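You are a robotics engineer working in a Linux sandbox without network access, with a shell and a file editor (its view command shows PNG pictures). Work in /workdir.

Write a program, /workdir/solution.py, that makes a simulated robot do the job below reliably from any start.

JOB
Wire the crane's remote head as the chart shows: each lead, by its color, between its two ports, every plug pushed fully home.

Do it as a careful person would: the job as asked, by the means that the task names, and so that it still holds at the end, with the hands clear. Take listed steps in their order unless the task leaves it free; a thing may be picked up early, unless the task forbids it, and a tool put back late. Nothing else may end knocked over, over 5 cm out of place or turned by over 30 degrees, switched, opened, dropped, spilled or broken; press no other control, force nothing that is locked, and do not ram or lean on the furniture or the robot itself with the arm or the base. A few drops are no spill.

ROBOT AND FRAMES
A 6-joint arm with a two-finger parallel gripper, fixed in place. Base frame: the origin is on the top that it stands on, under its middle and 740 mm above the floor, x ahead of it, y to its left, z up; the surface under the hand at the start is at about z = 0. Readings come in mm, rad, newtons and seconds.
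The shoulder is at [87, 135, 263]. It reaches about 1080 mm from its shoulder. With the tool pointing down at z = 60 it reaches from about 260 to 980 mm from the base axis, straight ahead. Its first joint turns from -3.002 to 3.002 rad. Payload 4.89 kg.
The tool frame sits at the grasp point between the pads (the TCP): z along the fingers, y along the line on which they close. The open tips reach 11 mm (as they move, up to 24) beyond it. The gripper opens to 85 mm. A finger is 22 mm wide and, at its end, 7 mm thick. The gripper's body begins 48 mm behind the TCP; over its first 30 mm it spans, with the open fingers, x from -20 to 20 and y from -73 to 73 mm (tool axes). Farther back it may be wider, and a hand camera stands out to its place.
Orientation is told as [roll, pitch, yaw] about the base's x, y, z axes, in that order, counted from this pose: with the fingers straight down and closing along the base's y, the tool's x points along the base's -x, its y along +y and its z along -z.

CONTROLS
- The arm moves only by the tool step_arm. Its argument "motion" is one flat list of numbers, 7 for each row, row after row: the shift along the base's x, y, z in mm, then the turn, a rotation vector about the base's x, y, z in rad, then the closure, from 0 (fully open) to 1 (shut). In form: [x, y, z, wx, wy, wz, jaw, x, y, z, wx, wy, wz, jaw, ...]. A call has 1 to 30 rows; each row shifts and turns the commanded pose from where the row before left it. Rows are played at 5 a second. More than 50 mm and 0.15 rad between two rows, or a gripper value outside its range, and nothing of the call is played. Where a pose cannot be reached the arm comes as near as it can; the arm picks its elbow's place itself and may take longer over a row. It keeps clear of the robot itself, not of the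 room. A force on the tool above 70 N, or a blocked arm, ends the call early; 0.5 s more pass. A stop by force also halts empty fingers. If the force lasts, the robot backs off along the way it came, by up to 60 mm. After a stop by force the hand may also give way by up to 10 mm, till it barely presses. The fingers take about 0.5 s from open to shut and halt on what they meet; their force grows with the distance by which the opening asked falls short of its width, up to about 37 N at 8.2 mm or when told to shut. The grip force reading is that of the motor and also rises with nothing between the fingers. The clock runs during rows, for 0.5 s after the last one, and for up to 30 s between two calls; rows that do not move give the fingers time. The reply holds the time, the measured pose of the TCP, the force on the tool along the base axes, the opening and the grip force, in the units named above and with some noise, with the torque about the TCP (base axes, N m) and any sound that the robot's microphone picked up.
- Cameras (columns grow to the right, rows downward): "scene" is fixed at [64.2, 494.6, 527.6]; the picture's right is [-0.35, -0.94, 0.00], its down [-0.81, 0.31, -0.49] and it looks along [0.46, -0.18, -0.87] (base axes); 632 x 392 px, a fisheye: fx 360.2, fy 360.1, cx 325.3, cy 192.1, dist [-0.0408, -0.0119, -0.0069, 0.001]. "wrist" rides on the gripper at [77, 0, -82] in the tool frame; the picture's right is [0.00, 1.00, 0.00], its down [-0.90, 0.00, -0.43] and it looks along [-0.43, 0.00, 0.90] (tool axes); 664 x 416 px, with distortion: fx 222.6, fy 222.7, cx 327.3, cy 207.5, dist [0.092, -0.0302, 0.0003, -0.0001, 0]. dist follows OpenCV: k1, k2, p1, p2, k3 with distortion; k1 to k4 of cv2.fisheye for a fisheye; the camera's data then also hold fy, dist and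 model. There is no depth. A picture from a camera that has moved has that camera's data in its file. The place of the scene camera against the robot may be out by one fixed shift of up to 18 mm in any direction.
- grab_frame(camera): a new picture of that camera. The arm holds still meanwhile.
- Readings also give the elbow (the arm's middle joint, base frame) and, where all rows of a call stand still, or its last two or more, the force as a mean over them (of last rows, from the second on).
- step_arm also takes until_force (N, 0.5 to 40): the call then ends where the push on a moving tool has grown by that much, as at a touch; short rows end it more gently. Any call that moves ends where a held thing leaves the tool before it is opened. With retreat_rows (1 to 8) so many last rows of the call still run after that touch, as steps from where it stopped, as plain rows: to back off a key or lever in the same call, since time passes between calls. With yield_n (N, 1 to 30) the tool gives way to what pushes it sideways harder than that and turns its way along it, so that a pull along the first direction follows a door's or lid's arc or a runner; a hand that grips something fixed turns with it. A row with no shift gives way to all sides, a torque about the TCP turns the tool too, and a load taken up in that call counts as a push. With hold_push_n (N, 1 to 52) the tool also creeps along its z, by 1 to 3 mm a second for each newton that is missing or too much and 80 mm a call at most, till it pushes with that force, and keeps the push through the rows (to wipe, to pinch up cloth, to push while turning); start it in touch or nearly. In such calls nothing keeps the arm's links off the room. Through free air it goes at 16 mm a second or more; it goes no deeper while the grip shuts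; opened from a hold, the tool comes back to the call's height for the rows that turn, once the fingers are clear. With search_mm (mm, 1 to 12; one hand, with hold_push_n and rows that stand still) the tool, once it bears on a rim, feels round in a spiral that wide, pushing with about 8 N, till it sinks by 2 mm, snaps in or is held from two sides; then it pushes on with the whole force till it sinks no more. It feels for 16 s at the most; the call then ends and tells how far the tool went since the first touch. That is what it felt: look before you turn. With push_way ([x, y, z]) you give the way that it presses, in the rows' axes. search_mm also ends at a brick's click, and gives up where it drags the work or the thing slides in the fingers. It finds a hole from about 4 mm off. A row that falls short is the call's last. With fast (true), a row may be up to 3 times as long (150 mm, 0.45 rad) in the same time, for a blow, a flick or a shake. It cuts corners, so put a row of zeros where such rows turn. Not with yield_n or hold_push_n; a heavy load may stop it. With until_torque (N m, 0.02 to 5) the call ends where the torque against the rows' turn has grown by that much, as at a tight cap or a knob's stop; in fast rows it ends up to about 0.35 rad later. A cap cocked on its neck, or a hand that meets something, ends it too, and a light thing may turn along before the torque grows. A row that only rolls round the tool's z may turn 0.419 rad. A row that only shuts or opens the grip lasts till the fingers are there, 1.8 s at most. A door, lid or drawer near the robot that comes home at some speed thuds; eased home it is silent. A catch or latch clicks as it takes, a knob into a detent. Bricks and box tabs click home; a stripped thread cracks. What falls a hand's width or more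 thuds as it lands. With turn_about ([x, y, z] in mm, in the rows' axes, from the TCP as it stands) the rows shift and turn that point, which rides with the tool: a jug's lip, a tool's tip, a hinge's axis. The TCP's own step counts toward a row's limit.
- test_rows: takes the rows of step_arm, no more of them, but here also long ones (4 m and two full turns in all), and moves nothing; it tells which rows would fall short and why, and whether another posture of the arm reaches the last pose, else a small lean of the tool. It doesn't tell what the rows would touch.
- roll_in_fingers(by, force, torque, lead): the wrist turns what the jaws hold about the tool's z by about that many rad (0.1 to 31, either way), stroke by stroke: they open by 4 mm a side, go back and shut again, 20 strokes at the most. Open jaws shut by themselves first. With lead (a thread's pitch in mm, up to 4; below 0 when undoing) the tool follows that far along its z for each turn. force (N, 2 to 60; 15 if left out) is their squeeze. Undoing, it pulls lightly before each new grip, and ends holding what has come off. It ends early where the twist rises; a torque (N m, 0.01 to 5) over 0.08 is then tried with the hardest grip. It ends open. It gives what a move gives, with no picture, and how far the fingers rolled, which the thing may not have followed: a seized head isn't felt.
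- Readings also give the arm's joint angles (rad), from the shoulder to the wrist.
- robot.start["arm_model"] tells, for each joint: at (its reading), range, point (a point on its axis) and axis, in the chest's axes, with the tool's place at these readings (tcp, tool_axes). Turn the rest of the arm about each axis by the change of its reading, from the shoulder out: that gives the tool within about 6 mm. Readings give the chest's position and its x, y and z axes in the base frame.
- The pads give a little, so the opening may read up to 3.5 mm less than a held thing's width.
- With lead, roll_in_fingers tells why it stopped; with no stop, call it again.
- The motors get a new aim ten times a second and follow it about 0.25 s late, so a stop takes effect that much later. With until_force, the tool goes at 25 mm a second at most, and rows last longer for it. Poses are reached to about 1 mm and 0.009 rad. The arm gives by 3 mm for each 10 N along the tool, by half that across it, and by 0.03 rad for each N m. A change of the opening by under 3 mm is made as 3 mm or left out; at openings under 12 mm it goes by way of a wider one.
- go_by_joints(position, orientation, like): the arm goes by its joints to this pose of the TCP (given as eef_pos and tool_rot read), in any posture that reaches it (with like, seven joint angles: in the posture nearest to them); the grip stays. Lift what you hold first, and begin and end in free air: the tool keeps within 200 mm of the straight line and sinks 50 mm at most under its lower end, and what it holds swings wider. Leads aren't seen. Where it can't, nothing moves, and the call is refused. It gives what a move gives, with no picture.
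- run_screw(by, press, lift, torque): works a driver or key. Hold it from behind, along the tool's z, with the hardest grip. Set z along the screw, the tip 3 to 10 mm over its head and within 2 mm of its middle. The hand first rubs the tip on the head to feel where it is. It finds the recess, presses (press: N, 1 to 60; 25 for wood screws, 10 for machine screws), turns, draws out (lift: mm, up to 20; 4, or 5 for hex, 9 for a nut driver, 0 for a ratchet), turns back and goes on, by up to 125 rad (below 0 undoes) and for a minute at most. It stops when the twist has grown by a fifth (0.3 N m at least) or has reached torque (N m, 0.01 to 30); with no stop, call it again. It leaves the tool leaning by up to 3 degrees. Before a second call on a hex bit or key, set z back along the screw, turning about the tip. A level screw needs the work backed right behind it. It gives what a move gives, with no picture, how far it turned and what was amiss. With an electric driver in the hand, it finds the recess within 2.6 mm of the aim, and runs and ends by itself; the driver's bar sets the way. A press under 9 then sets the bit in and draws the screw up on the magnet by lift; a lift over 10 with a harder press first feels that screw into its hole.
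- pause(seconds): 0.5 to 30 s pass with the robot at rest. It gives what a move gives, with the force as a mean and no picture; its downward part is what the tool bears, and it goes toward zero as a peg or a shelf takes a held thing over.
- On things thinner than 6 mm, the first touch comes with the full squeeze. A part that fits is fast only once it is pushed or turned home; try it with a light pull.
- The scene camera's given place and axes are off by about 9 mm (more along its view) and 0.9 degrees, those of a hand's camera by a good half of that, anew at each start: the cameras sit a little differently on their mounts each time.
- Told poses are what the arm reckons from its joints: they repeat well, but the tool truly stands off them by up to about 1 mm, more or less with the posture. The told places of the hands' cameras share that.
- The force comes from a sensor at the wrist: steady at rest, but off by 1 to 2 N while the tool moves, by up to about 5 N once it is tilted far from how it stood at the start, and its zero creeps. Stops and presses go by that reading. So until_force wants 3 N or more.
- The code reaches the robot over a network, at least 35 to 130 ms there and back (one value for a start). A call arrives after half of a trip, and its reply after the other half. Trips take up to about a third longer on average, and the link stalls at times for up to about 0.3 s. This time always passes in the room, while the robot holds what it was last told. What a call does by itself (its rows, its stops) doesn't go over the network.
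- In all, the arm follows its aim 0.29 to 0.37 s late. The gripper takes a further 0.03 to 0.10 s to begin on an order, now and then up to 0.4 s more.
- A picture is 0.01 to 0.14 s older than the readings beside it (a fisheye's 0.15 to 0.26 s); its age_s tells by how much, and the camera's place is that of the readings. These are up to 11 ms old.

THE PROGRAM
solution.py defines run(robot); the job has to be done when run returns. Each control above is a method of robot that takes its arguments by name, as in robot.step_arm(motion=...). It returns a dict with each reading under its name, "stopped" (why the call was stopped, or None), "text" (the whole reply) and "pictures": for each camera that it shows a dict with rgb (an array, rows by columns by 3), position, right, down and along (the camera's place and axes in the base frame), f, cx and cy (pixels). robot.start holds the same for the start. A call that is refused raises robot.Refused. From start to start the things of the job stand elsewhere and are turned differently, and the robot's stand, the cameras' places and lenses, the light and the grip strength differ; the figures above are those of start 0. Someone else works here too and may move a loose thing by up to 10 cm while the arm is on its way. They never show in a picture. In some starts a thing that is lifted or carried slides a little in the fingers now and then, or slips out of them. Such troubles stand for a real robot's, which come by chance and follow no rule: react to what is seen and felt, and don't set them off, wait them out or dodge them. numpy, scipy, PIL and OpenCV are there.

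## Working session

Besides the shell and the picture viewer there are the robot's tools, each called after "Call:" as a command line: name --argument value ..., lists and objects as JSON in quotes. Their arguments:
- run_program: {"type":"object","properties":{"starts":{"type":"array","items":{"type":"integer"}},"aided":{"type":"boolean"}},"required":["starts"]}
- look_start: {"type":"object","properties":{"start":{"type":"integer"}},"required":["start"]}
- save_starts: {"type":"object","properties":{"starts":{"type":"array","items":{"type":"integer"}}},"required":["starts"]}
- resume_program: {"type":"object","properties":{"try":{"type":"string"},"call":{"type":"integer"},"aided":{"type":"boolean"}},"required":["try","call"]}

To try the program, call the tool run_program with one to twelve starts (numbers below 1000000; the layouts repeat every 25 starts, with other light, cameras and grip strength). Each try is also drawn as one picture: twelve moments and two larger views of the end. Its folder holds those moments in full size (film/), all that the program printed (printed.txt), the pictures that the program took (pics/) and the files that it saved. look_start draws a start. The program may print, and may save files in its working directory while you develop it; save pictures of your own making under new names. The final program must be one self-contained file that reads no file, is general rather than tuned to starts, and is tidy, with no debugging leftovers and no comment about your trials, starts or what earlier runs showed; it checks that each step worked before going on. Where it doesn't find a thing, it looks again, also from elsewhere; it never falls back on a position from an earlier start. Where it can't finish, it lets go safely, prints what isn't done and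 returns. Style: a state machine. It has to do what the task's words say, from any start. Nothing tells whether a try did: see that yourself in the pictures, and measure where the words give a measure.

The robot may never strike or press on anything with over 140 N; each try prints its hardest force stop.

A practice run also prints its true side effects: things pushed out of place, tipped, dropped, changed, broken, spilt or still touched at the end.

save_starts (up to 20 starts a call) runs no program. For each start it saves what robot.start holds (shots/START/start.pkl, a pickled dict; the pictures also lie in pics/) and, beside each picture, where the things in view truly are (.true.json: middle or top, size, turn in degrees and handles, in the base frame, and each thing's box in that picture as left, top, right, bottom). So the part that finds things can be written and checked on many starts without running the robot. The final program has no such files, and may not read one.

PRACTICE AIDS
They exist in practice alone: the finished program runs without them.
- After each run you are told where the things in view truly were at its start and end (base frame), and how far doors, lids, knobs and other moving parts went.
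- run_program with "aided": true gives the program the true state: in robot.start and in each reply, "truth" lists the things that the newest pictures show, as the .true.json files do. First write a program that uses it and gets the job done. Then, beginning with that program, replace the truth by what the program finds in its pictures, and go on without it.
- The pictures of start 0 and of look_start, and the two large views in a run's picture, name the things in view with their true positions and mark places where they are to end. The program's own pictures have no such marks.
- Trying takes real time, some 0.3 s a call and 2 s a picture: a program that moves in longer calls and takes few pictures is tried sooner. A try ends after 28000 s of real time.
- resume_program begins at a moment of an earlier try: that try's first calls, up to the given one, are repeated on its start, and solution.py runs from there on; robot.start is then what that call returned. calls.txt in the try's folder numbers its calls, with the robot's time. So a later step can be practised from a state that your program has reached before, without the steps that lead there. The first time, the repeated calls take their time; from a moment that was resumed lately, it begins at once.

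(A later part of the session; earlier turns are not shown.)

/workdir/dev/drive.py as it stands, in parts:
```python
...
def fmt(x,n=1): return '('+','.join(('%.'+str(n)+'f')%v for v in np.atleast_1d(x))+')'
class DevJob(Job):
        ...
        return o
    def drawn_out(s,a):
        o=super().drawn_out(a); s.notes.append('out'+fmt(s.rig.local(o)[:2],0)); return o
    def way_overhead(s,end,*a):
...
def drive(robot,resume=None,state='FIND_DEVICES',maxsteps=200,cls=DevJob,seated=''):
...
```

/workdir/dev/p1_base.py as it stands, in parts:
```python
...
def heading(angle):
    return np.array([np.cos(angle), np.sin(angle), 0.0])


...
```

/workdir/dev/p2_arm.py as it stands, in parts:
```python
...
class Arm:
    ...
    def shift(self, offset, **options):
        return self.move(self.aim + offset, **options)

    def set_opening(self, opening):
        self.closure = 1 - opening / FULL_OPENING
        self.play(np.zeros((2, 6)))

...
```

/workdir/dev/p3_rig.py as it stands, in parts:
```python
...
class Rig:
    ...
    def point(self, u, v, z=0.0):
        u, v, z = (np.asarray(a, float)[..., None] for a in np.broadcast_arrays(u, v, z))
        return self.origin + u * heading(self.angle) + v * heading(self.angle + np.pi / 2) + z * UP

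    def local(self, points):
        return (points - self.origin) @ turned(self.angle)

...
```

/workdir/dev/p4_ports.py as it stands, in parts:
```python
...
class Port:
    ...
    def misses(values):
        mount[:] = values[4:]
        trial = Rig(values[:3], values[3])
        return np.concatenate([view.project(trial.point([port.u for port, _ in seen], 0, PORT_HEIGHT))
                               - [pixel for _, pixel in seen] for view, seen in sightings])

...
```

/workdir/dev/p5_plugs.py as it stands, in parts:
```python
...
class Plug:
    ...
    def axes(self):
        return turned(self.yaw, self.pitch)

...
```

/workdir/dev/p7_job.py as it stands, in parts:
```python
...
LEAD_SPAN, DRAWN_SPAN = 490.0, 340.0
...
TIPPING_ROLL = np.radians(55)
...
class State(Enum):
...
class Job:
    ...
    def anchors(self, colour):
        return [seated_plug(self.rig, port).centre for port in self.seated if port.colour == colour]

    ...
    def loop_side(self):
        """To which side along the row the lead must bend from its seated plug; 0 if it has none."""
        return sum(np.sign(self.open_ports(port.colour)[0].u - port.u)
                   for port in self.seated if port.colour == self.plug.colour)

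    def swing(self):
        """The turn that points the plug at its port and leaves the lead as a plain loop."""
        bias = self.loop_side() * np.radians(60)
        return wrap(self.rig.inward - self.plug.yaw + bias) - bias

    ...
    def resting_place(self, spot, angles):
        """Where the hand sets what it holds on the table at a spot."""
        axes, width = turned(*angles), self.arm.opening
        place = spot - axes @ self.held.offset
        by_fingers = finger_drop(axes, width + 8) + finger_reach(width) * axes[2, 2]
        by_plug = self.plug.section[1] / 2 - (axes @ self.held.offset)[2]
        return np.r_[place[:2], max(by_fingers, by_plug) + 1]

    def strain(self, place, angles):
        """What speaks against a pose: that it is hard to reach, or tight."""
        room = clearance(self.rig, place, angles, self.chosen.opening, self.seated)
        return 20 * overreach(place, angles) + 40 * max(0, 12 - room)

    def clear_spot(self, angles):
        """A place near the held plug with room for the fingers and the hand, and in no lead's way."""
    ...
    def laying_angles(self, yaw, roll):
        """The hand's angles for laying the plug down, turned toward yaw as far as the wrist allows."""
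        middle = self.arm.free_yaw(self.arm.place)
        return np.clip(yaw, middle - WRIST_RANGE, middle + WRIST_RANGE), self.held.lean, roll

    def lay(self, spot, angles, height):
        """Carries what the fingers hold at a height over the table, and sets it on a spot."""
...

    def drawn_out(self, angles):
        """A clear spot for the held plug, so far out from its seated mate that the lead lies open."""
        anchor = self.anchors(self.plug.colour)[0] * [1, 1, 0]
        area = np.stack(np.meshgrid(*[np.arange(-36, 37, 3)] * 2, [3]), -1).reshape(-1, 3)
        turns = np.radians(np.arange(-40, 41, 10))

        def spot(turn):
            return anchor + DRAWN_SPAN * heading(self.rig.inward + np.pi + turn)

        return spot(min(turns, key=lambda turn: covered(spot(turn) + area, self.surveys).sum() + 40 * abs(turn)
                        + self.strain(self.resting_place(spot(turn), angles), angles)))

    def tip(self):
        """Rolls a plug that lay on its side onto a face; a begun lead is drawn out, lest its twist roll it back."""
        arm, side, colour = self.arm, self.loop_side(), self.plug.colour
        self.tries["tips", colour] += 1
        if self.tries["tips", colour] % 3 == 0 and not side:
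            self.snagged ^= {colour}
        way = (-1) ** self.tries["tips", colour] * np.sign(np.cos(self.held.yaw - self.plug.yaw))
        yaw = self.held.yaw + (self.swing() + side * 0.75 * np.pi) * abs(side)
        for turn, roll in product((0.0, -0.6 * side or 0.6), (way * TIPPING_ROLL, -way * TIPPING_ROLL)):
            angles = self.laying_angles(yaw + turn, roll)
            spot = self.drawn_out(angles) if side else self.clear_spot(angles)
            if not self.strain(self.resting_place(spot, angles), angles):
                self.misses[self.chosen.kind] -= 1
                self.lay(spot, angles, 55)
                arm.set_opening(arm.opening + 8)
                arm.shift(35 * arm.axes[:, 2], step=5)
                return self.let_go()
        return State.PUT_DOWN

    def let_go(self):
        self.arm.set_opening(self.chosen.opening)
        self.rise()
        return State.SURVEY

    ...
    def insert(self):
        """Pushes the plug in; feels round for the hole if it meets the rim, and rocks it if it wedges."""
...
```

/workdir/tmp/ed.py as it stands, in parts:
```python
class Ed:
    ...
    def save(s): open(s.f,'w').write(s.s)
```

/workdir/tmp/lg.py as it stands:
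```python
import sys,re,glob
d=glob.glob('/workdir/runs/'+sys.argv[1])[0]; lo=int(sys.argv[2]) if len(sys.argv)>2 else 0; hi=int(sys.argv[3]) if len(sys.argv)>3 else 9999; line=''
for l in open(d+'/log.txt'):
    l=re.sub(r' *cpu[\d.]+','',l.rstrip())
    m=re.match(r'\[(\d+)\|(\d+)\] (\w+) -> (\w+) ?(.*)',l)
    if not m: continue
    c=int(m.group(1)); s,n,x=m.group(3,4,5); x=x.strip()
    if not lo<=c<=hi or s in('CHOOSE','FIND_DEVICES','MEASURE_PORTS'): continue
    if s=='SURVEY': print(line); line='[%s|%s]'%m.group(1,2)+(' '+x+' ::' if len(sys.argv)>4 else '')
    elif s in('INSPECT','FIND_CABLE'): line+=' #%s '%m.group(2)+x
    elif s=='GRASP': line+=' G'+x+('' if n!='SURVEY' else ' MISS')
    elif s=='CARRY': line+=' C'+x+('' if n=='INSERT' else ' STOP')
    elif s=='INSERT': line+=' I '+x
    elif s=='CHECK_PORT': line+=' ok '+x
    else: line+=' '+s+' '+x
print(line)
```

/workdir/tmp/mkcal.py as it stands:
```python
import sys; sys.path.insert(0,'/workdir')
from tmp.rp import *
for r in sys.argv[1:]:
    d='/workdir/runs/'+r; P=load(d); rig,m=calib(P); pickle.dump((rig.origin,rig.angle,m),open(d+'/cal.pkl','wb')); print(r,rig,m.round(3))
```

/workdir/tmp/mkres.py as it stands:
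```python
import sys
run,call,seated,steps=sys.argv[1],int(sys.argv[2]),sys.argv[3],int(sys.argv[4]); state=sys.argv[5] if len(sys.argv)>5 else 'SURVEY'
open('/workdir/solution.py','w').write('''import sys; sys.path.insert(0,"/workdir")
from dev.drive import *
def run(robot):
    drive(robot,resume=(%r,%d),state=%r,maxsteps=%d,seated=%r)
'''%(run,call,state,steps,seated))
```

Call:
run_program --starts '[353,356,360,367,368,374,350,351,352,354,355,357]'

```text
start 353: the program ran to its end; ended at 906 s after 571 calls; force stops 0; side effects: none; picture: runs/062_start353/film.png
truly, at the start (base frame, mm): red lead middle [758.0, -333.0, 3.0]; red plug middle [711.0, -228.0, 7.0], turned 37.0 degrees; red plug middle [669.0, -259.0, 7.0], turned 37.0 degrees; green lead middle [620.0, -215.0, 3.0]; green plug middle [559.0, -164.0, 7.0], turned 15.0 degrees; green plug middle [509.0, -177.0, 7.0], turned 15.0 degrees; blue lead middle [462.0, 38.0, 3.0]; blue plug middle [587.0, -2.0, 7.0], turned -119.0 degrees; blue plug middle [562.0, -47.0, 7.0], turned -119.0 degrees; white lead middle [552.0, -58.0, 3.0]; white plug middle [657.0, -97.0, 7.0], turned -157.0 degrees; white plug middle [609.0, -117.0, 7.0], turned -157.0 degrees; wiring chart middle [336.0, -418.0, 183.0], turned 136.0 degrees
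truly, at the end (base frame, mm): red lead middle [744.0, -320.0, 22.0]; red plug middle [630.0, -360.0, 40.0], turned 135.0 degrees; red plug middle [704.0, -434.0, 40.0], turned 135.0 degrees; green lead middle [585.0, -162.0, 20.0]; green plug middle [477.0, -209.0, 40.0], turned 135.0 degrees; green plug middle [587.0, -319.0, 40.0], turned 135.0 degrees; blue lead middle [575.0, -133.0, 25.0]; blue plug middle [435.0, -167.0, 40.0], turned -45.0 degrees; blue plug middle [544.0, -276.0, 40.0], turned -45.0 degrees; white lead middle [394.0, 6.0, 23.0]; white plug middle [393.0, -123.0, 40.0], turned 135.0 degrees; white plug middle [312.0, -41.0, 40.0], turned 135.0 degrees
All eight plugs are home.

start 356: the program ran to its end; ended at 804 s after 525 calls; force stops 0; side effects: none; picture: runs/062_start356/film.png
truly, at the start (base frame, mm): red lead middle [823.0, -366.0, 3.0]; red plug middle [720.0, -315.0, 7.0], turned 77.0 degrees; red plug middle [708.0, -365.0, 7.0], turned 77.0 degrees; green lead middle [603.0, -272.0, 3.0]; green plug middle [565.0, -152.0, 7.0], turned 20.0 degrees; green plug middle [516.0, -170.0, 7.0], turned 20.0 degrees; blue lead middle [547.0, 113.0, 3.0]; blue plug middle [612.0, -1.0, 7.0], turned -162.0 degrees; blue plug middle [563.0, -17.0, 7.0], turned -162.0 degrees; white lead middle [411.0, 11.0, 3.0]; white plug middle [507.0, -53.0, 7.0], turned -137.0 degrees; white plug middle [469.0, -88.0, 7.0], turned -137.0 degrees; wiring chart middle [319.0, -416.0, 183.0], turned 135.0 degrees
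truly, at the end (base frame, mm): red lead middle [744.0, -320.0, 22.0]; red plug middle [630.0, -360.0, 40.0], turned 135.0 degrees; red plug middle [704.0, -434.0, 40.0], turned 135.0 degrees; green lead middle [612.0, -172.0, 20.0]; green plug middle [477.0, -209.0, 40.0], turned 135.0 degrees; green plug middle [586.0, -318.0, 40.0], turned 135.0 degrees; blue lead middle [575.0, -134.0, 21.0]; blue plug middle [544.0, -276.0, 40.0], turned 135.0 degrees; blue plug middle [435.0, -167.0, 40.0], turned 135.0 degrees; white lead middle [429.0, -6.0, 22.0]; white plug middle [394.0, -123.0, 40.0], turned 135.0 degrees; white plug middle [312.0, -41.0, 40.0], turned 135.0 degrees
All eight plugs are home.

start 360: the program ran to its end; ended at 1509 s after 921 calls; force stops 0; side effects: none; picture: runs/062_start360/film.png
truly, at the start (base frame, mm): red lead middle [293.0, -831.0, 3.0]; red plug middle [363.0, -745.0, 7.0], turned -33.0 degrees; red plug middle [320.0, -716.0, 7.0], turned -33.0 degrees; green lead middle [350.0, -709.0, 7.0]; green plug middle [334.0, -639.0, 7.0], turned -28.0 degrees; green plug middle [288.0, -615.0, 7.0], turned -28.0 degrees; blue lead middle [449.0, -298.0, 3.0]; blue plug middle [450.0, -429.0, 7.0], turned 169.0 degrees; blue plug middle [399.0, -419.0, 7.0], turned 169.0 degrees; white lead middle [389.0, -459.0, 3.0]; white plug middle [359.0, -570.0, 6.0], turned 152.0 degrees; white plug middle [313.0, -546.0, 6.0], turned 152.0 degrees; wiring chart middle [-16.0, -545.0, 183.0], turned 88.0 degrees
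truly, at the end (base frame, mm): red lead middle [348.0, -808.0, 23.0]; red plug middle [241.0, -750.0, 40.0], turned 90.0 degrees; green lead middle [348.0, -580.0, 27.0]; green plug middle [239.0, -535.0, 40.0], turned 90.0 degrees; green plug middle [239.0, -690.0, 40.0], turned 90.0 degrees; blue lead middle [411.0, -565.0, 23.0]; blue plug middle [509.0, -406.0, 7.0], turned 150.0 degrees; blue plug middle [239.0, -630.0, 40.0], turned 90.0 degrees; white lead middle [349.0, -358.0, 22.0]; white plug middle [241.0, -415.0, 40.0], turned 90.0 degrees; white plug middle [241.0, -300.0, 40.0], turned 90.0 degrees
Not done: blue plug in head TILT

start 367: the program ran to its end; ended at 752 s after 501 calls; force stops 0; side effects: none; picture: runs/062_start367/film.png
truly, at the start (base frame, mm): red lead middle [288.0, -849.0, 3.0]; red plug middle [344.0, -749.0, 7.0], turned -18.0 degrees; red plug middle [295.0, -734.0, 7.0], turned -18.0 degrees; green lead middle [430.0, -826.0, 3.0]; green plug middle [464.0, -699.0, 7.0], turned -4.0 degrees; green plug middle [412.0, -696.0, 7.0], turned -4.0 degrees; blue lead middle [414.0, -367.0, 3.0]; blue plug middle [495.0, -471.0, 7.0], turned -154.0 degrees; blue plug middle [448.0, -494.0, 7.0], turned -154.0 degrees; white lead middle [401.0, -463.0, 4.0]; white plug middle [413.0, -577.0, 7.0], turned 172.0 degrees; white plug middle [361.0, -570.0, 7.0], turned 172.0 degrees; wiring chart middle [-19.0, -570.0, 183.0], turned 90.0 degrees
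truly, at the end (base frame, mm): red lead middle [350.0, -801.0, 22.0]; red plug middle [241.0, -750.0, 40.0], turned 90.0 degrees; red plug middle [241.0, -855.0, 40.0], turned 90.0 degrees; green lead middle [362.0, -614.0, 21.0]; green plug middle [239.0, -535.0, 40.0], turned 90.0 degrees; green plug middle [240.0, -690.0, 40.0], turned 90.0 degrees; blue lead middle [361.0, -553.0, 27.0]; blue plug middle [240.0, -475.0, 40.0], turned -90.0 degrees; blue plug middle [239.0, -630.0, 40.0], turned -90.0 degrees; white lead middle [349.0, -357.0, 22.0]; white plug middle [241.0, -415.0, 40.0], turned 90.0 degrees; white plug middle [241.0, -300.0, 40.0], turned 90.0 degrees
All eight plugs are home.

start 368: the program ran to its end; ended at 743 s after 487 calls; force stops 0; side effects: none; picture: runs/062_start368/film.png
truly, at the start (base frame, mm): red lead middle [787.0, -411.0, 3.0]; red plug middle [708.0, -327.0, 7.0], turned 56.0 degrees; red plug middle [679.0, -370.0, 7.0], turned 56.0 degrees; green lead middle [846.0, -283.0, 3.0]; green plug middle [784.0, -167.0, 7.0], turned 39.0 degrees; green plug middle [744.0, -200.0, 7.0], turned 39.0 degrees; blue lead middle [668.0, 53.0, 3.0]; blue plug middle [722.0, -67.0, 7.0], turned -167.0 degrees; blue plug middle [672.0, -79.0, 7.0], turned -167.0 degrees; white lead middle [508.0, -57.0, 3.0]; white plug middle [616.0, -96.0, 7.0], turned -123.0 degrees; white plug middle [588.0, -140.0, 7.0], turned -123.0 degrees; wiring chart middle [312.0, -414.0, 183.0], turned 135.0 degrees
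truly, at the end (base frame, mm): red lead middle [745.0, -321.0, 22.0]; red plug middle [630.0, -360.0, 40.0], turned 135.0 degrees; red plug middle [704.0, -434.0, 40.0], turned 135.0 degrees; green lead middle [620.0, -179.0, 20.0]; green plug middle [477.0, -209.0, 40.0], turned 135.0 degrees; green plug middle [586.0, -318.0, 40.0], turned 135.0 degrees; blue lead middle [575.0, -134.0, 21.0]; blue plug middle [544.0, -276.0, 40.0], turned 135.0 degrees; blue plug middle [435.0, -167.0, 40.0], turned 135.0 degrees; white lead middle [428.0, -6.0, 22.0]; white plug middle [394.0, -123.0, 40.0], turned 135.0 degrees; white plug middle [312.0, -41.0, 40.0], turned 135.0 degrees
All eight plugs are home.

start 374: the program ran to its end; ended at 779 s after 515 calls; force stops 0; side effects: none; picture: runs/062_start374/film.png
truly, at the start (base frame, mm): red lead middle [819.0, -398.0, 3.0]; red plug middle [733.0, -321.0, 7.0], turned 61.0 degrees; red plug middle [708.0, -367.0, 7.0], turned 61.0 degrees; green lead middle [836.0, -256.0, 3.0]; green plug middle [775.0, -140.0, 7.0], turned 39.0 degrees; green plug middle [734.0, -172.0, 7.0], turned 39.0 degrees; blue lead middle [533.0, 15.0, 3.0]; blue plug middle [637.0, -66.0, 7.0], turned -139.0 degrees; blue plug middle [598.0, -99.0, 7.0], turned -139.0 degrees; white lead middle [495.0, -65.0, 3.0]; white plug middle [573.0, -149.0, 7.0], turned -151.0 degrees; white plug middle [528.0, -175.0, 7.0], turned -151.0 degrees; wiring chart middle [331.0, -431.0, 183.0], turned 135.0 degrees
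truly, at the end (base frame, mm): red lead middle [744.0, -321.0, 22.0]; red plug middle [630.0, -360.0, 40.0], turned 135.0 degrees; red plug middle [704.0, -434.0, 40.0], turned 135.0 degrees; green lead middle [619.0, -178.0, 21.0]; green plug middle [477.0, -209.0, 40.0], turned 135.0 degrees; green plug middle [587.0, -319.0, 40.0], turned 135.0 degrees; blue lead middle [575.0, -134.0, 20.0]; blue plug middle [544.0, -276.0, 40.0], turned 135.0 degrees; blue plug middle [435.0, -167.0, 40.0], turned 135.0 degrees; white lead middle [429.0, -6.0, 22.0]; white plug middle [394.0, -123.0, 40.0], turned 135.0 degrees; white plug middle [312.0, -42.0, 40.0], turned 135.0 degrees
All eight plugs are home.

start 350: the program ran to its end; ended at 697 s after 486 calls; force stops 0; side effects: none; picture: runs/062_start350/film.png
truly, at the start (base frame, mm): red lead middle [781.0, 295.0, 3.0]; red plug middle [678.0, 346.0, 7.0], turned 77.0 degrees; red plug middle [666.0, 295.0, 7.0], turned 77.0 degrees; green lead middle [726.0, 426.0, 3.0]; green plug middle [598.0, 457.0, 7.0], turned 88.0 degrees; green plug middle [596.0, 405.0, 7.0], turned 88.0 degrees; blue lead middle [378.0, 549.0, 3.0]; blue plug middle [500.0, 499.0, 7.0], turned -124.0 degrees; blue plug middle [471.0, 456.0, 7.0], turned -124.0 degrees; white lead middle [336.0, 318.0, 3.0]; white plug middle [447.0, 347.0, 7.0], turned -89.0 degrees; white plug middle [449.0, 295.0, 7.0], turned -89.0 degrees
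truly, at the end (base frame, mm): red lead middle [752.0, 350.0, 22.0]; red plug middle [700.0, 242.0, 40.0], turned -180.0 degrees; red plug middle [805.0, 242.0, 40.0], turned -180.0 degrees; green lead middle [564.0, 362.0, 20.0]; green plug middle [485.0, 240.0, 40.0], turned 180.0 degrees; green plug middle [640.0, 240.0, 40.0], turned -180.0 degrees; blue lead middle [502.0, 362.0, 21.0]; blue plug middle [580.0, 240.0, 40.0], turned -180.0 degrees; blue plug middle [425.0, 240.0, 40.0], turned 180.0 degrees; white lead middle [308.0, 349.0, 21.0]; white plug middle [365.0, 242.0, 40.0], turned -180.0 degrees; white plug middle [250.0, 242.0, 40.0], turned 180.0 degrees
All eight plugs are home.

start 351: the program ran to its end; ended at 903 s after 531 calls; force stops 0; side effects: none; picture: runs/062_start351/film.png
truly, at the start (base frame, mm): red lead middle [246.0, -721.0, 3.0]; red plug middle [238.0, -606.0, 7.0], turned 17.0 degrees; red plug middle [188.0, -622.0, 7.0], turned 17.0 degrees; green lead middle [394.0, -791.0, 3.0]; green plug middle [392.0, -659.0, 7.0], turned 12.0 degrees; green plug middle [341.0, -670.0, 7.0], turned 12.0 degrees; blue lead middle [323.0, -379.0, 3.0]; blue plug middle [301.0, -508.0, 7.0], turned 159.0 degrees; blue plug middle [253.0, -490.0, 7.0], turned 159.0 degrees; white lead middle [335.0, -470.0, 10.0]; white plug middle [349.0, -583.0, 7.0], turned 169.0 degrees; white plug middle [298.0, -573.0, 7.0], turned 169.0 degrees; wiring chart middle [-119.0, -570.0, 183.0], turned 90.0 degrees
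truly, at the end (base frame, mm): red lead middle [250.0, -802.0, 22.0]; red plug middle [141.0, -750.0, 40.0], turned 90.0 degrees; red plug middle [141.0, -855.0, 40.0], turned 90.0 degrees; green lead middle [262.0, -614.0, 20.0]; green plug middle [139.0, -535.0, 40.0], turned 90.0 degrees; green plug middle [139.0, -690.0, 40.0], turned 90.0 degrees; blue lead middle [259.0, -556.0, 17.0]; blue plug middle [139.0, -630.0, 40.0], turned 90.0 degrees; blue plug middle [139.0, -475.0, 40.0], turned 90.0 degrees; white lead middle [246.0, -349.0, 26.0]; white plug middle [141.0, -415.0, 40.0], turned 90.0 degrees; white plug middle [142.0, -300.0, 40.0], turned 90.0 degrees
All eight plugs are home.

start 352: the program ran to its end; ended at 879 s after 507 calls; force stops 0; side effects: none; picture: runs/062_start352/film.png
truly, at the start (base frame, mm): red lead middle [760.0, 303.0, 4.0]; red plug middle [663.0, 363.0, 7.0], turned 72.0 degrees; red plug middle [645.0, 313.0, 7.0], turned 71.0 degrees; green lead middle [649.0, 358.0, 3.0]; green plug middle [538.0, 429.0, 7.0], turned 69.0 degrees; green plug middle [520.0, 380.0, 7.0], turned 69.0 degrees; blue lead middle [312.0, 393.0, 4.0]; blue plug middle [427.0, 451.0, 7.0], turned -77.0 degrees; blue plug middle [445.0, 402.0, 7.0], turned -73.0 degrees; white lead middle [270.0, 358.0, 4.0]; white plug middle [382.0, 320.0, 7.0], turned -117.0 degrees; white plug middle [352.0, 281.0, 7.0], turned -120.0 degrees
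truly, at the end (base frame, mm): green lead middle [562.0, 362.0, 20.0]; green plug middle [485.0, 240.0, 40.0], turned 180.0 degrees; green plug middle [640.0, 240.0, 40.0], turned -180.0 degrees; blue lead middle [506.0, 362.0, 21.0]; blue plug middle [580.0, 240.0, 40.0], turned -180.0 degrees; blue plug middle [425.0, 240.0, 40.0], turned 180.0 degrees; white lead middle [308.0, 348.0, 20.0]; white plug middle [365.0, 242.0, 40.0], turned -180.0 degrees; white plug middle [250.0, 242.0, 40.0], turned -180.0 degrees
All eight plugs are home.

start 354: the program ran to its end; ended at 785 s after 531 calls; force stops 0; side effects: none; picture: runs/062_start354/film.png
truly, at the start (base frame, mm): red lead middle [827.0, 310.0, 3.0]; red plug middle [735.0, 379.0, 7.0], turned 66.0 degrees; red plug middle [714.0, 331.0, 7.0], turned 66.0 degrees; green lead middle [711.0, 384.0, 3.0]; green plug middle [582.0, 410.0, 7.0], turned 90.0 degrees; green plug middle [582.0, 358.0, 7.0], turned 90.0 degrees; blue lead middle [261.0, 356.0, 3.0]; blue plug middle [389.0, 387.0, 7.0], turned -88.0 degrees; blue plug middle [391.0, 335.0, 7.0], turned -88.0 degrees; white lead middle [400.0, 334.0, 3.0]; white plug middle [514.0, 349.0, 7.0], turned -96.0 degrees; white plug middle [509.0, 298.0, 7.0], turned -95.0 degrees; wiring chart middle [541.0, -20.0, 183.0], turned 180.0 degrees
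truly, at the end (base frame, mm): red lead middle [752.0, 350.0, 22.0]; green lead middle [565.0, 362.0, 20.0]; green plug middle [485.0, 239.0, 40.0], turned -180.0 degrees; green plug middle [640.0, 239.0, 40.0], turned -180.0 degrees; blue lead middle [501.0, 362.0, 25.0]; blue plug middle [425.0, 239.0, 40.0], turned 0.0 degrees; blue plug middle [580.0, 239.0, 40.0], turned 0.0 degrees; white lead middle [304.0, 348.0, 21.0]; white plug middle [365.0, 241.0, 40.0], turned -180.0 degrees; white plug middle [250.0, 241.0, 40.0], turned 180.0 degrees
All eight plugs are home.

start 355: the program ran to its end; ended at 737 s after 484 calls; force stops 0; side effects: none; picture: runs/062_start355/film.png
truly, at the start (base frame, mm): red lead middle [679.0, 344.0, 4.0]; red plug middle [563.0, 357.0, 7.0], turned 95.0 degrees; red plug middle [571.0, 306.0, 7.0], turned 96.0 degrees; green lead middle [671.0, 359.0, 4.0]; green plug middle [581.0, 452.0, 7.0], turned 61.0 degrees; green plug middle [549.0, 409.0, 7.0], turned 53.0 degrees; blue lead middle [252.0, 334.0, 3.0]; blue plug middle [341.0, 430.0, 7.0], turned -54.0 degrees; blue plug middle [371.0, 388.0, 7.0], turned -54.0 degrees; white lead middle [347.0, 342.0, 4.0]; white plug middle [462.0, 363.0, 7.0], turned -98.0 degrees; white plug middle [455.0, 312.0, 7.0], turned -98.0 degrees
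truly, at the end (base frame, mm): red lead middle [752.0, 350.0, 22.0]; green lead middle [565.0, 362.0, 20.0]; green plug middle [485.0, 239.0, 40.0], turned -180.0 degrees; green plug middle [640.0, 239.0, 40.0], turned -180.0 degrees; blue lead middle [502.0, 362.0, 25.0]; blue plug middle [425.0, 239.0, 40.0], turned 0.0 degrees; blue plug middle [580.0, 240.0, 39.0], turned 0.0 degrees; white lead middle [302.0, 349.0, 21.0]; white plug middle [365.0, 241.0, 40.0], turned -180.0 degrees; white plug middle [250.0, 242.0, 40.0], turned 180.0 degrees
All eight plugs are home.

start 357: the program ran to its end; ended at 730 s after 467 calls; force stops 0; side effects: none; picture: runs/062_start357/film.png
truly, at the start (base frame, mm): red lead middle [328.0, -823.0, 4.0]; red plug middle [375.0, -717.0, 7.0], turned -15.0 degrees; red plug middle [327.0, -710.0, 7.0], turned -13.0 degrees; green lead middle [370.0, -813.0, 4.0]; green plug middle [472.0, -736.0, 7.0], turned -39.0 degrees; green plug middle [435.0, -694.0, 7.0], turned -36.0 degrees; blue lead middle [460.0, -382.0, 3.0]; blue plug middle [403.0, -501.0, 7.0], turned 142.0 degrees; blue plug middle [361.0, -469.0, 7.0], turned 142.0 degrees; white lead middle [296.0, -454.0, 3.0]; white plug middle [351.0, -555.0, 7.0], turned -165.0 degrees; white plug middle [301.0, -569.0, 7.0], turned -165.0 degrees
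truly, at the end (base frame, mm): red lead middle [349.0, -801.0, 20.0]; red plug middle [241.0, -750.0, 40.0], turned 90.0 degrees; red plug middle [241.0, -855.0, 40.0], turned 90.0 degrees; green lead middle [360.0, -620.0, 19.0]; green plug middle [239.0, -535.0, 40.0], turned 90.0 degrees; green plug middle [239.0, -690.0, 40.0], turned 90.0 degrees; blue lead middle [362.0, -551.0, 21.0]; blue plug middle [239.0, -630.0, 40.0], turned 90.0 degrees; blue plug middle [239.0, -475.0, 40.0], turned 90.0 degrees; white lead middle [348.0, -357.0, 22.0]; white plug middle [241.0, -415.0, 40.0], turned 90.0 degrees; white plug middle [241.0, -300.0, 40.0], turned 90.0 degrees
All eight plugs are home.
```

```bash
cd /workdir && python tmp/mkcal.py 062_start360 >/dev/null; python tmp/seq.py 062_start360
```

```text
S16[35].. c19(99,125)... g23(38,82) c24(95,78)
S25[77].. c28(106,117).. g31(65,126) c32(-10,78)
S33[115].. c36(-339,262)... g40(-282,167)
S41[144].. c44(-193,193). P46(-106,51) c47(-146,85) g48(-151,87) c49(-319,78)
S50[184].. c53(-31,168).. g56(-132,130) c57(-204,79)
S58[223].. c61(6,97). P63(-23,30) c64(-66,62) g65(-63,54) c66(-70,78)
S67[265].. c70(-20,146)....
S75[304].. c78(-99,375)... g82(43,312) P83(-130,80)
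S84[347].. c87(-104,297)...
S91[374].. c94(-175,281)...
S98[401].. c101(-174,277)...
S105[428].. c108(-176,281)...
S112[455].. c115(-173,282)...
S119[482].. c122(-176,282)...
S126[509].. c129(-174,278)...
S133[536].. c136(-176,282)...
S140[563].. c143(-175,282)...
S147[590].. c150(-174,278)...
S154[617].. c157(-176,282)...
S161[644].. c164(-176,278)...
S168[671].. c171(-174,280)...
S175[698].. c178(-174,280)...
S182[725].. c185(-176,281)...
S189[752].. c192(-176,280)...
S196[779].. c199(-176,281)...
S203[806].. c206(-173,278)..........
```

```bash
cd /workdir && python tmp/seq.py 062_start360 t 25,33,41,50,58,67,75,84,91,98,105,196 && cp tmp/g.png tmp/g1.png && python tmp/seq.py 062_start360 p 89,90,96,97,103,104
```

```text
(no output)
```

View /workdir/tmp/g1.png

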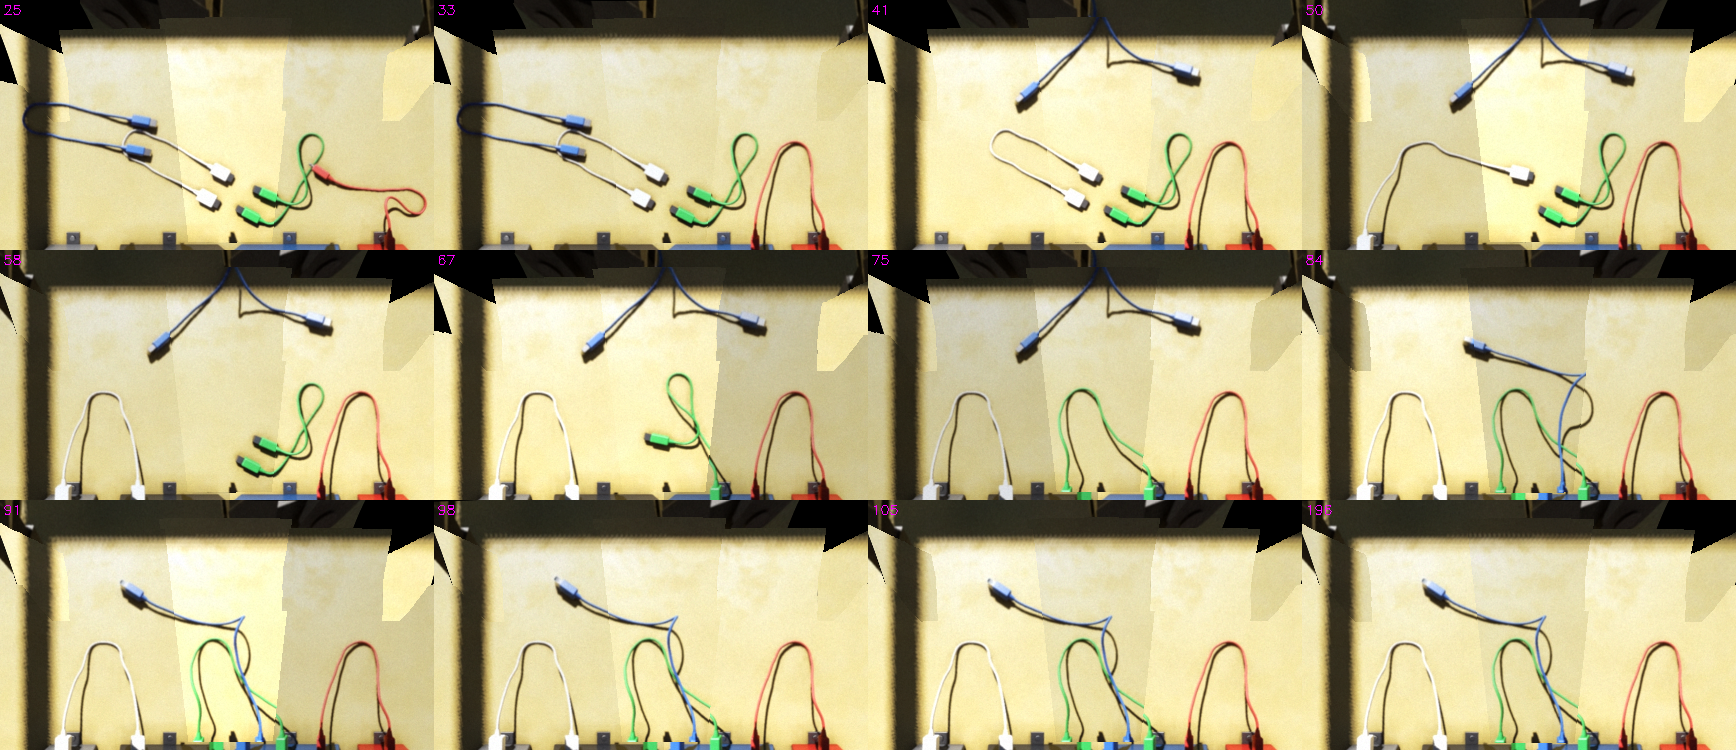

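View /workdir/tmp/g.png

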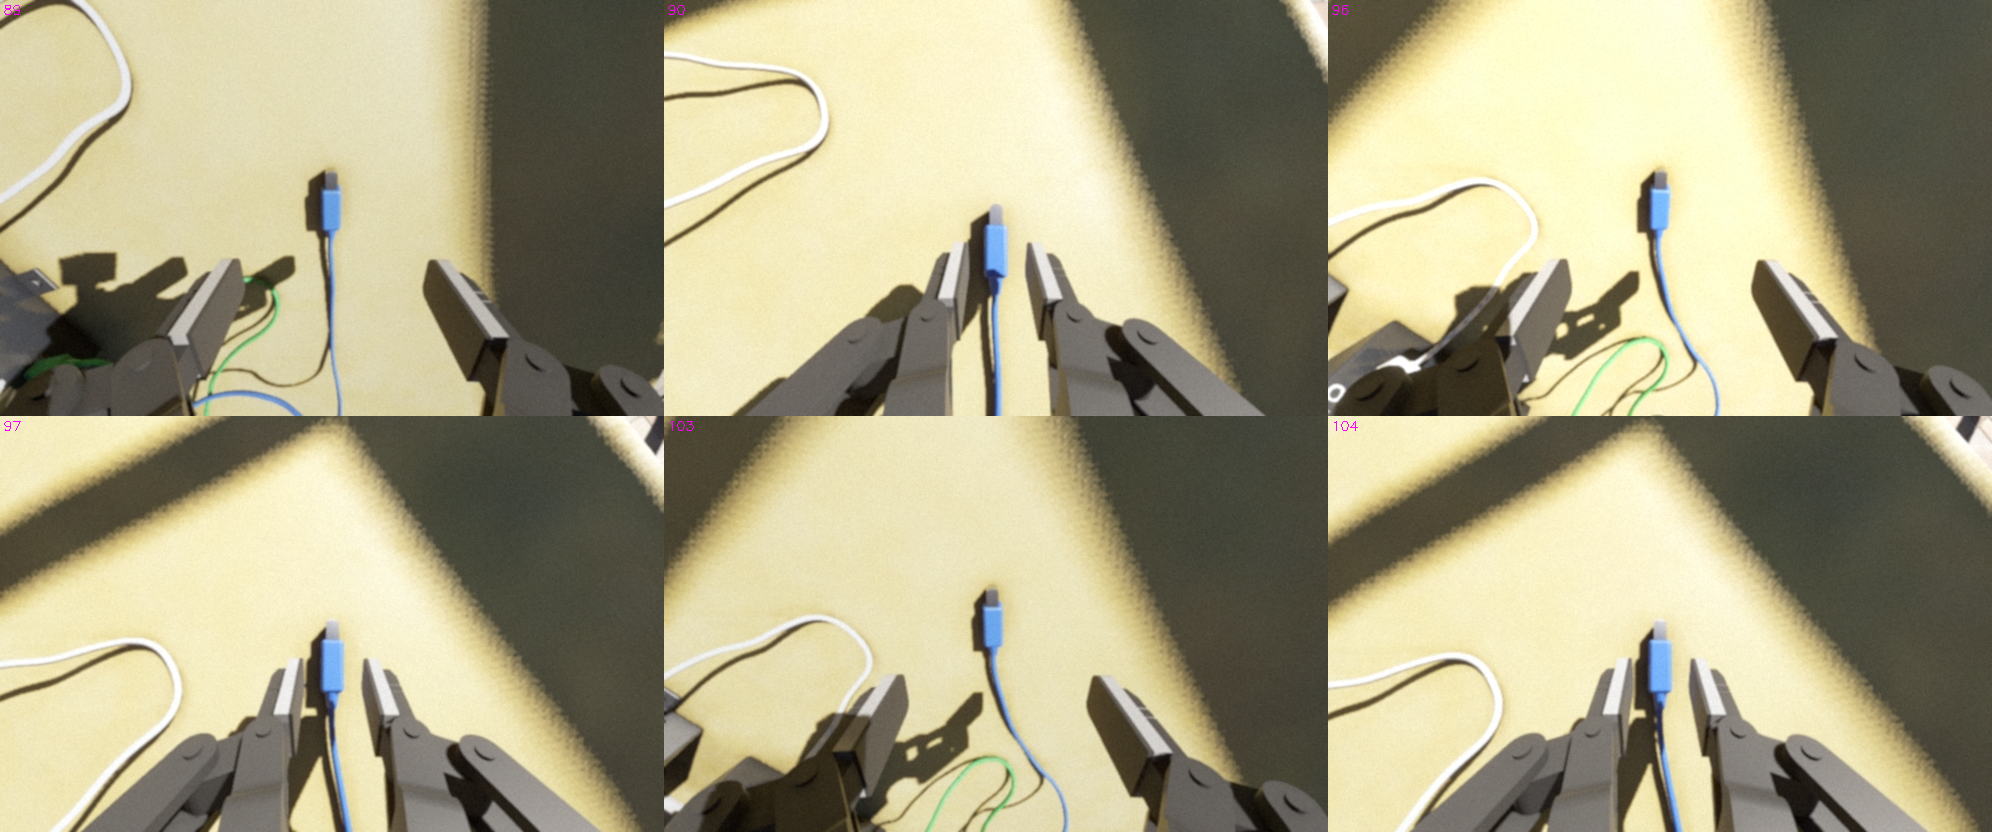

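```bash
cd /workdir && cat > dev/xt.py <<'E'
from dev.drive import *
class J(DevJob):
    """tips by a list of (spot u offset toward loop side, v, yaw from inward toward loop side deg, way)"""
    plan=[]
    def tip(s):
        arm,side=s.arm,s.loop_side()
        if not s.plan: return State.END
        du,v,turn,way=s.plan.pop(0)
        u0=s.rig.local(s.anchors(s.plug.colour)[0])[0]
        way=way*side*np.sign(np.cos(s.held.yaw-s.plug.yaw))
        yaw=s.held.yaw+s.swing()+side*np.radians(turn)
        angles=s.laying_angles(yaw,way*TIPPING_ROLL); spot=s.rig.point(u0+side*du,v)
        st=s.strain(s.resting_place(spot,angles),angles)
        s.notes.append('PLAN%s clip%.0f strain%.0f'%((du,v,turn,way),np.degrees(angles[0]-yaw),st))
        if st>100: return s.tip()
        s.misses[s.chosen.kind]-=1
        s.lay(spot,angles,55)
        arm.set_opening(arm.opening+8); arm.shift(35*arm.axes[:,2],step=5)
        return s.let_go()
    def carry(s):
        s.log('[0|0] FLAT -> END'); s.let_go(); return State.END
E
cat > solution.py <<'E'
import sys; sys.path.insert(0,"/workdir")
from dev.xt import *
J.plan=[(120,330,135,1),(120,330,135,-1),(200,200,45,1),(200,200,45,-1),(-100,330,225,1),(-100,330,225,-1)]
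def run(robot):
    drive(robot,resume=('062_start360',345),state='SURVEY',maxsteps=60,seated='rwg3',cls=J)
E
grep -n "^PORTS" -A6 dev/p3_rig.py; sed -n 343,348p runs/062_start360/calls.txt
```

```text
343 566.2 s step_arm
344 572.6 s step_arm
345 572.6 s grab_frame
346 574.8 s step_arm
347 574.9 s grab_frame
348 576.9 s step_arm
```

Call:
resume_program --try "062_start360" --call 345 --aided true

```text
start 360: the program ran to its end; ended at 754 s after 110 calls; force stops 0; side effects: none; picture: runs/063_start360/film.png
truly, at the start (base frame, mm): red lead middle [293.0, -831.0, 3.0]; red plug middle [363.0, -745.0, 7.0], turned -33.0 degrees; red plug middle [320.0, -716.0, 7.0], turned -33.0 degrees; green lead middle [350.0, -709.0, 7.0]; green plug middle [334.0, -639.0, 7.0], turned -28.0 degrees; green plug middle [288.0, -615.0, 7.0], turned -28.0 degrees; blue lead middle [449.0, -298.0, 3.0]; blue plug middle [450.0, -429.0, 7.0], turned 169.0 degrees; blue plug middle [399.0, -419.0, 7.0], turned 169.0 degrees; white lead middle [389.0, -459.0, 3.0]; white plug middle [359.0, -570.0, 6.0], turned 152.0 degrees; white plug middle [313.0, -546.0, 6.0], turned 152.0 degrees; wiring chart middle [-16.0, -545.0, 183.0], turned 88.0 degrees
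truly, at the end (base frame, mm): red lead middle [348.0, -807.0, 23.0]; red plug middle [241.0, -750.0, 40.0], turned 90.0 degrees; green lead middle [348.0, -583.0, 26.0]; green plug middle [240.0, -535.0, 40.0], turned 90.0 degrees; green plug middle [239.0, -690.0, 40.0], turned 90.0 degrees; blue lead middle [428.0, -618.0, 12.0]; blue plug middle [571.0, -739.0, 7.0], turned -131.0 degrees; blue plug middle [240.0, -630.0, 40.0], turned 90.0 degrees; white lead middle [349.0, -358.0, 21.0]; white plug middle [242.0, -415.0, 40.0], turned 90.0 degrees; white plug middle [242.0, -300.0, 39.0], turned 90.0 degrees
b:tip b:tip b:tip | 7 {}
```

```bash
cd /workdir && python tmp/lg.py 063_start360; grep -n "PORTS =" -A5 dev/p*.py | cut -c1-200; python tmp/top.py 063_start360:0,7,14,21
```

```text
[345|0] #3 B(-202,265,7) h-108 m0.82 ERR(15,-2,0) dy169 tp0 >-215 {FL-33 b0 op30 sw108 f0 c80} Gw14.0 TIP PLAN(120, 330, 135, np.float64(1.0)) clip0 strain2560 PLAN(120, 330, 135, np.float64(-1.0)) clip0 strain1741 PLAN(200, 200, 45, np.float64(1.0)) clip0 strain0
[373|7] #10 B(-259,206,7) h-94 m0.81 ERR(15,-2,0) dy173 tp0 >-215 {FL-33 b0 op30 sw94 f0 c61} Gw14.0 TIP PLAN(200, 200, 45, np.float64(-1.0)) clip0 strain0
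[401|14] #17 B(-255,181,7) h-76 m0.80 ERR(12,6,0) dy-132 tp0 >-215 {FL-33 b0 op30 sw76 f0 c76} Gw14.0 TIP PLAN(-100, 330, 225, np.float64(1.0)) clip0 strain0
[432|21] #24 B(44,335,7) h139 m0.84 >-215 {FL-33 b0 op30 sw221 f2 c50} Gw15.2 FLAT  C STOP
dev/p4_ports.py:25:PORTS = [Port("battery", "OUT", "red", 165), Port("controller", "POWER", "red", 60),
dev/p4_ports.py-26-         Port("controller", "PAN", "green", 0), Port("controller", "TILT", "blue", -60),
dev/p4_ports.py-27-         Port("head", "PAN", "green", -155), Port("head", "TILT", "blue", -215),
dev/p4_ports.py-28-         Port("head", "VIDEO", "white", -275), Port("monitor", "VIDEO", "white", -390)]
dev/p4_ports.py-29-
dev/p4_ports.py-30-
--
dev/p7_job.py:34:    MEASURE_PORTS = auto()
dev/p7_job.py-35-    SURVEY = auto()
dev/p7_job.py-36-    CHOOSE = auto()
dev/p7_job.py-37-    INSPECT = auto()
dev/p7_job.py-38-    FIND_CABLE = auto()
dev/p7_job.py-39-    GRASP = auto()
```

View /workdir/tmp/g.png

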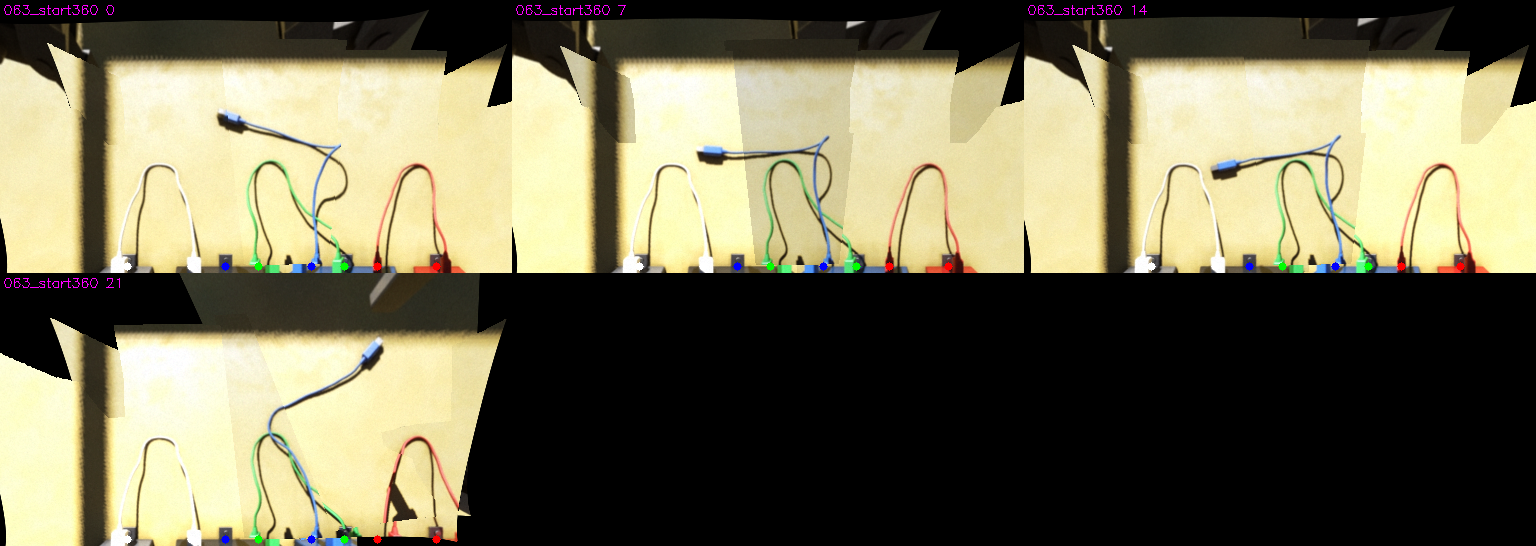

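```bash
cd /workdir && python - <<'E'
import sys; sys.path.insert(0,'/workdir')
from tmp.ed import Ed
e=Ed('dev/p7_job.py')
e.sub('''    def drawn_out(self, angles):
        """A clear spot for the held plug, so far out from its seated mate that the lead lies open."""''','''    def drawn_out(self, angles, bend):
        """A clear spot for the held plug, a little to one side and so far from its mate that the lead lies open."""''')
e.sub('''            return anchor + DRAWN_SPAN * heading(self.rig.inward + np.pi + turn)
''','''            return anchor + DRAWN_SPAN * heading(self.rig.inward + np.pi + turn - bend * np.radians(10))
''')
e.rep('    def tip(self):','''            if not self.strain(self.resting_place(spot, angles), angles):''','''    def tip(self):
        """Rolls a plug that lay on its side onto a face.

        A lead that stands up in an arch rolls its plug back. So a begun one is drawn out and bent to either side
        in turn, till the arch lies down, and a loose one is soon taken by its other end.
        """
        arm, side, colour = self.arm, self.loop_side(), self.plug.colour
        count = self.tries["tips", colour, side]
        self.tries["tips", colour, side] += 1
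        if count % 3 == 2 and not side:
            self.snagged ^= {colour}
        bend = (side or 1) * (-1) ** count
        way = -bend * (-1) ** (count // 2) * np.sign(np.cos(self.held.yaw - self.plug.yaw))
        yaw = self.held.yaw + (self.swing() + side * np.pi - bend * np.pi / 4) * abs(side)
        for turn, roll in product((0.0, -0.6 * side or 0.6), (way * TIPPING_ROLL, -way * TIPPING_ROLL)):
            angles = self.laying_angles(yaw + turn, roll)
            spot = self.drawn_out(angles, bend) if side else self.clear_spot(angles)
''')
e.save()
e=Ed('dev/drive.py')
e.sub('''    def drawn_out(s,a):
        o=super().drawn_out(a); s.notes.append('out'+fmt(s.rig.local(o)[:2],0)); return o''','''    def drawn_out(s,a,b):
        o=super().drawn_out(a,b); s.notes.append('out%+d%s r%+d'%(b,fmt(s.rig.local(o)[:2],0),np.sign(a[2]))); return o''')
e.save()
E
python tmp/mkres.py 062_start360 345 rwg3 40 SURVEY
```

```text
(no output)
```

Call:
resume_program --try "062_start360" --call 345 --aided true

```text
start 360: the program ran to its end; ended at 1000 s after 235 calls; force stops 0; side effects: none; picture: runs/064_start360/film.png
truly, at the start (base frame, mm): red lead middle [293.0, -831.0, 3.0]; red plug middle [363.0, -745.0, 7.0], turned -33.0 degrees; red plug middle [320.0, -716.0, 7.0], turned -33.0 degrees; green lead middle [350.0, -709.0, 7.0]; green plug middle [334.0, -639.0, 7.0], turned -28.0 degrees; green plug middle [288.0, -615.0, 7.0], turned -28.0 degrees; blue lead middle [449.0, -298.0, 3.0]; blue plug middle [450.0, -429.0, 7.0], turned 169.0 degrees; blue plug middle [399.0, -419.0, 7.0], turned 169.0 degrees; white lead middle [389.0, -459.0, 3.0]; white plug middle [359.0, -570.0, 6.0], turned 152.0 degrees; white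 plug middle [313.0, -546.0, 6.0], turned 152.0 degrees; wiring chart middle [-16.0, -545.0, 183.0], turned 88.0 degrees
truly, at the end (base frame, mm): red lead middle [348.0, -807.0, 23.0]; red plug middle [241.0, -750.0, 40.0], turned 90.0 degrees; green lead middle [348.0, -580.0, 27.0]; green plug middle [240.0, -535.0, 40.0], turned 90.0 degrees; green plug middle [239.0, -690.0, 40.0], turned 90.0 degrees; blue lead middle [409.0, -672.0, 25.0]; blue plug middle [585.0, -682.0, 7.0], turned 97.0 degrees; blue plug middle [240.0, -630.0, 40.0], turned 90.0 degrees; white lead middle [349.0, -358.0, 21.0]; white plug middle [242.0, -415.0, 40.0], turned 90.0 degrees; white plug middle [242.0, -300.0, 39.0], turned 90.0 degrees
b:tip b:tip b:tip b:tip b:tip b:tip b:tip b:tip | 7 {}
```

```bash
cd /workdir && python tmp/lg.py 064_start360; python tmp/top.py 064_start360:$(python tmp/lg.py 064_start360 | grep -o '^\[[0-9]*|[0-9]*' | cut -d'|' -f2 | head -6 | paste -sd,)
```

```text
[345|0] #3 B(-202,266,7) h-108 m0.82 ERR(15,-2,0) dy169 tp0 >-215 {FL-33 b0 op30 sw108 f0 c80} Gw14.4 TIP out-1(-279,276) r-1
[372|7] #10 B(-278,272,7) h-123 m0.83 ERR(14,-0,0) dy176 tp0 >-215 {FL-33 b0 op30 sw123 f0 c44} Gw14.0 TIP out+1(-1,351) r+1
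[402|14] #17 B(6,353,8) h167 m0.81 p3 ERR(13,-2,2) dy161 tp0 >-215 {FL-33 b0 op30 sw193 f0 c48} Gw14.0 TIP out-1(110,310) r+1 out-1(-279,276) r-1
[433|21] #24 B(-279,265,7) h-121 m0.83 ERR(14,-0,0) dy180 tp0 >-215 {FL-33 b0 op30 sw121 f0 c44} Gw14.0 TIP out+1(-60,356) r-1
[462|28] #31 B(-69,352,7) h-174 m0.82 ERR(9,-7,0) dy116 tp0 >-215 {FL-33 b0 op30 sw174 f0 c37} Gw14.0 TIP out-1(-279,276) r-1
[491|35] #38 B(-277,272,7) h-124 m0.83 ERR(14,-1,0) dy177 tp0 >-215 {FL-33 b0 op30 sw124 f0 c44} Gw14.0 TIP out+1(-60,356) r+1
[520|42] #45 B(-50,356,7) h179 m0.81 ERR(13,-1,0) dy172 tp0 >-215 {FL-33 b0 op30 sw181 f0 c40} Gw14.0 TIP out-1(-119,351) r+1 out-1(-279,276) r-1
[550|49] #52 B(-277,273,7) h-125 m0.83 ERR(14,-0,0) dy-177 tp0 >-215 {FL-33 b0 op30 sw125 f0 c41} Gw14.0 TIP out+1(-1,351) r-1
```

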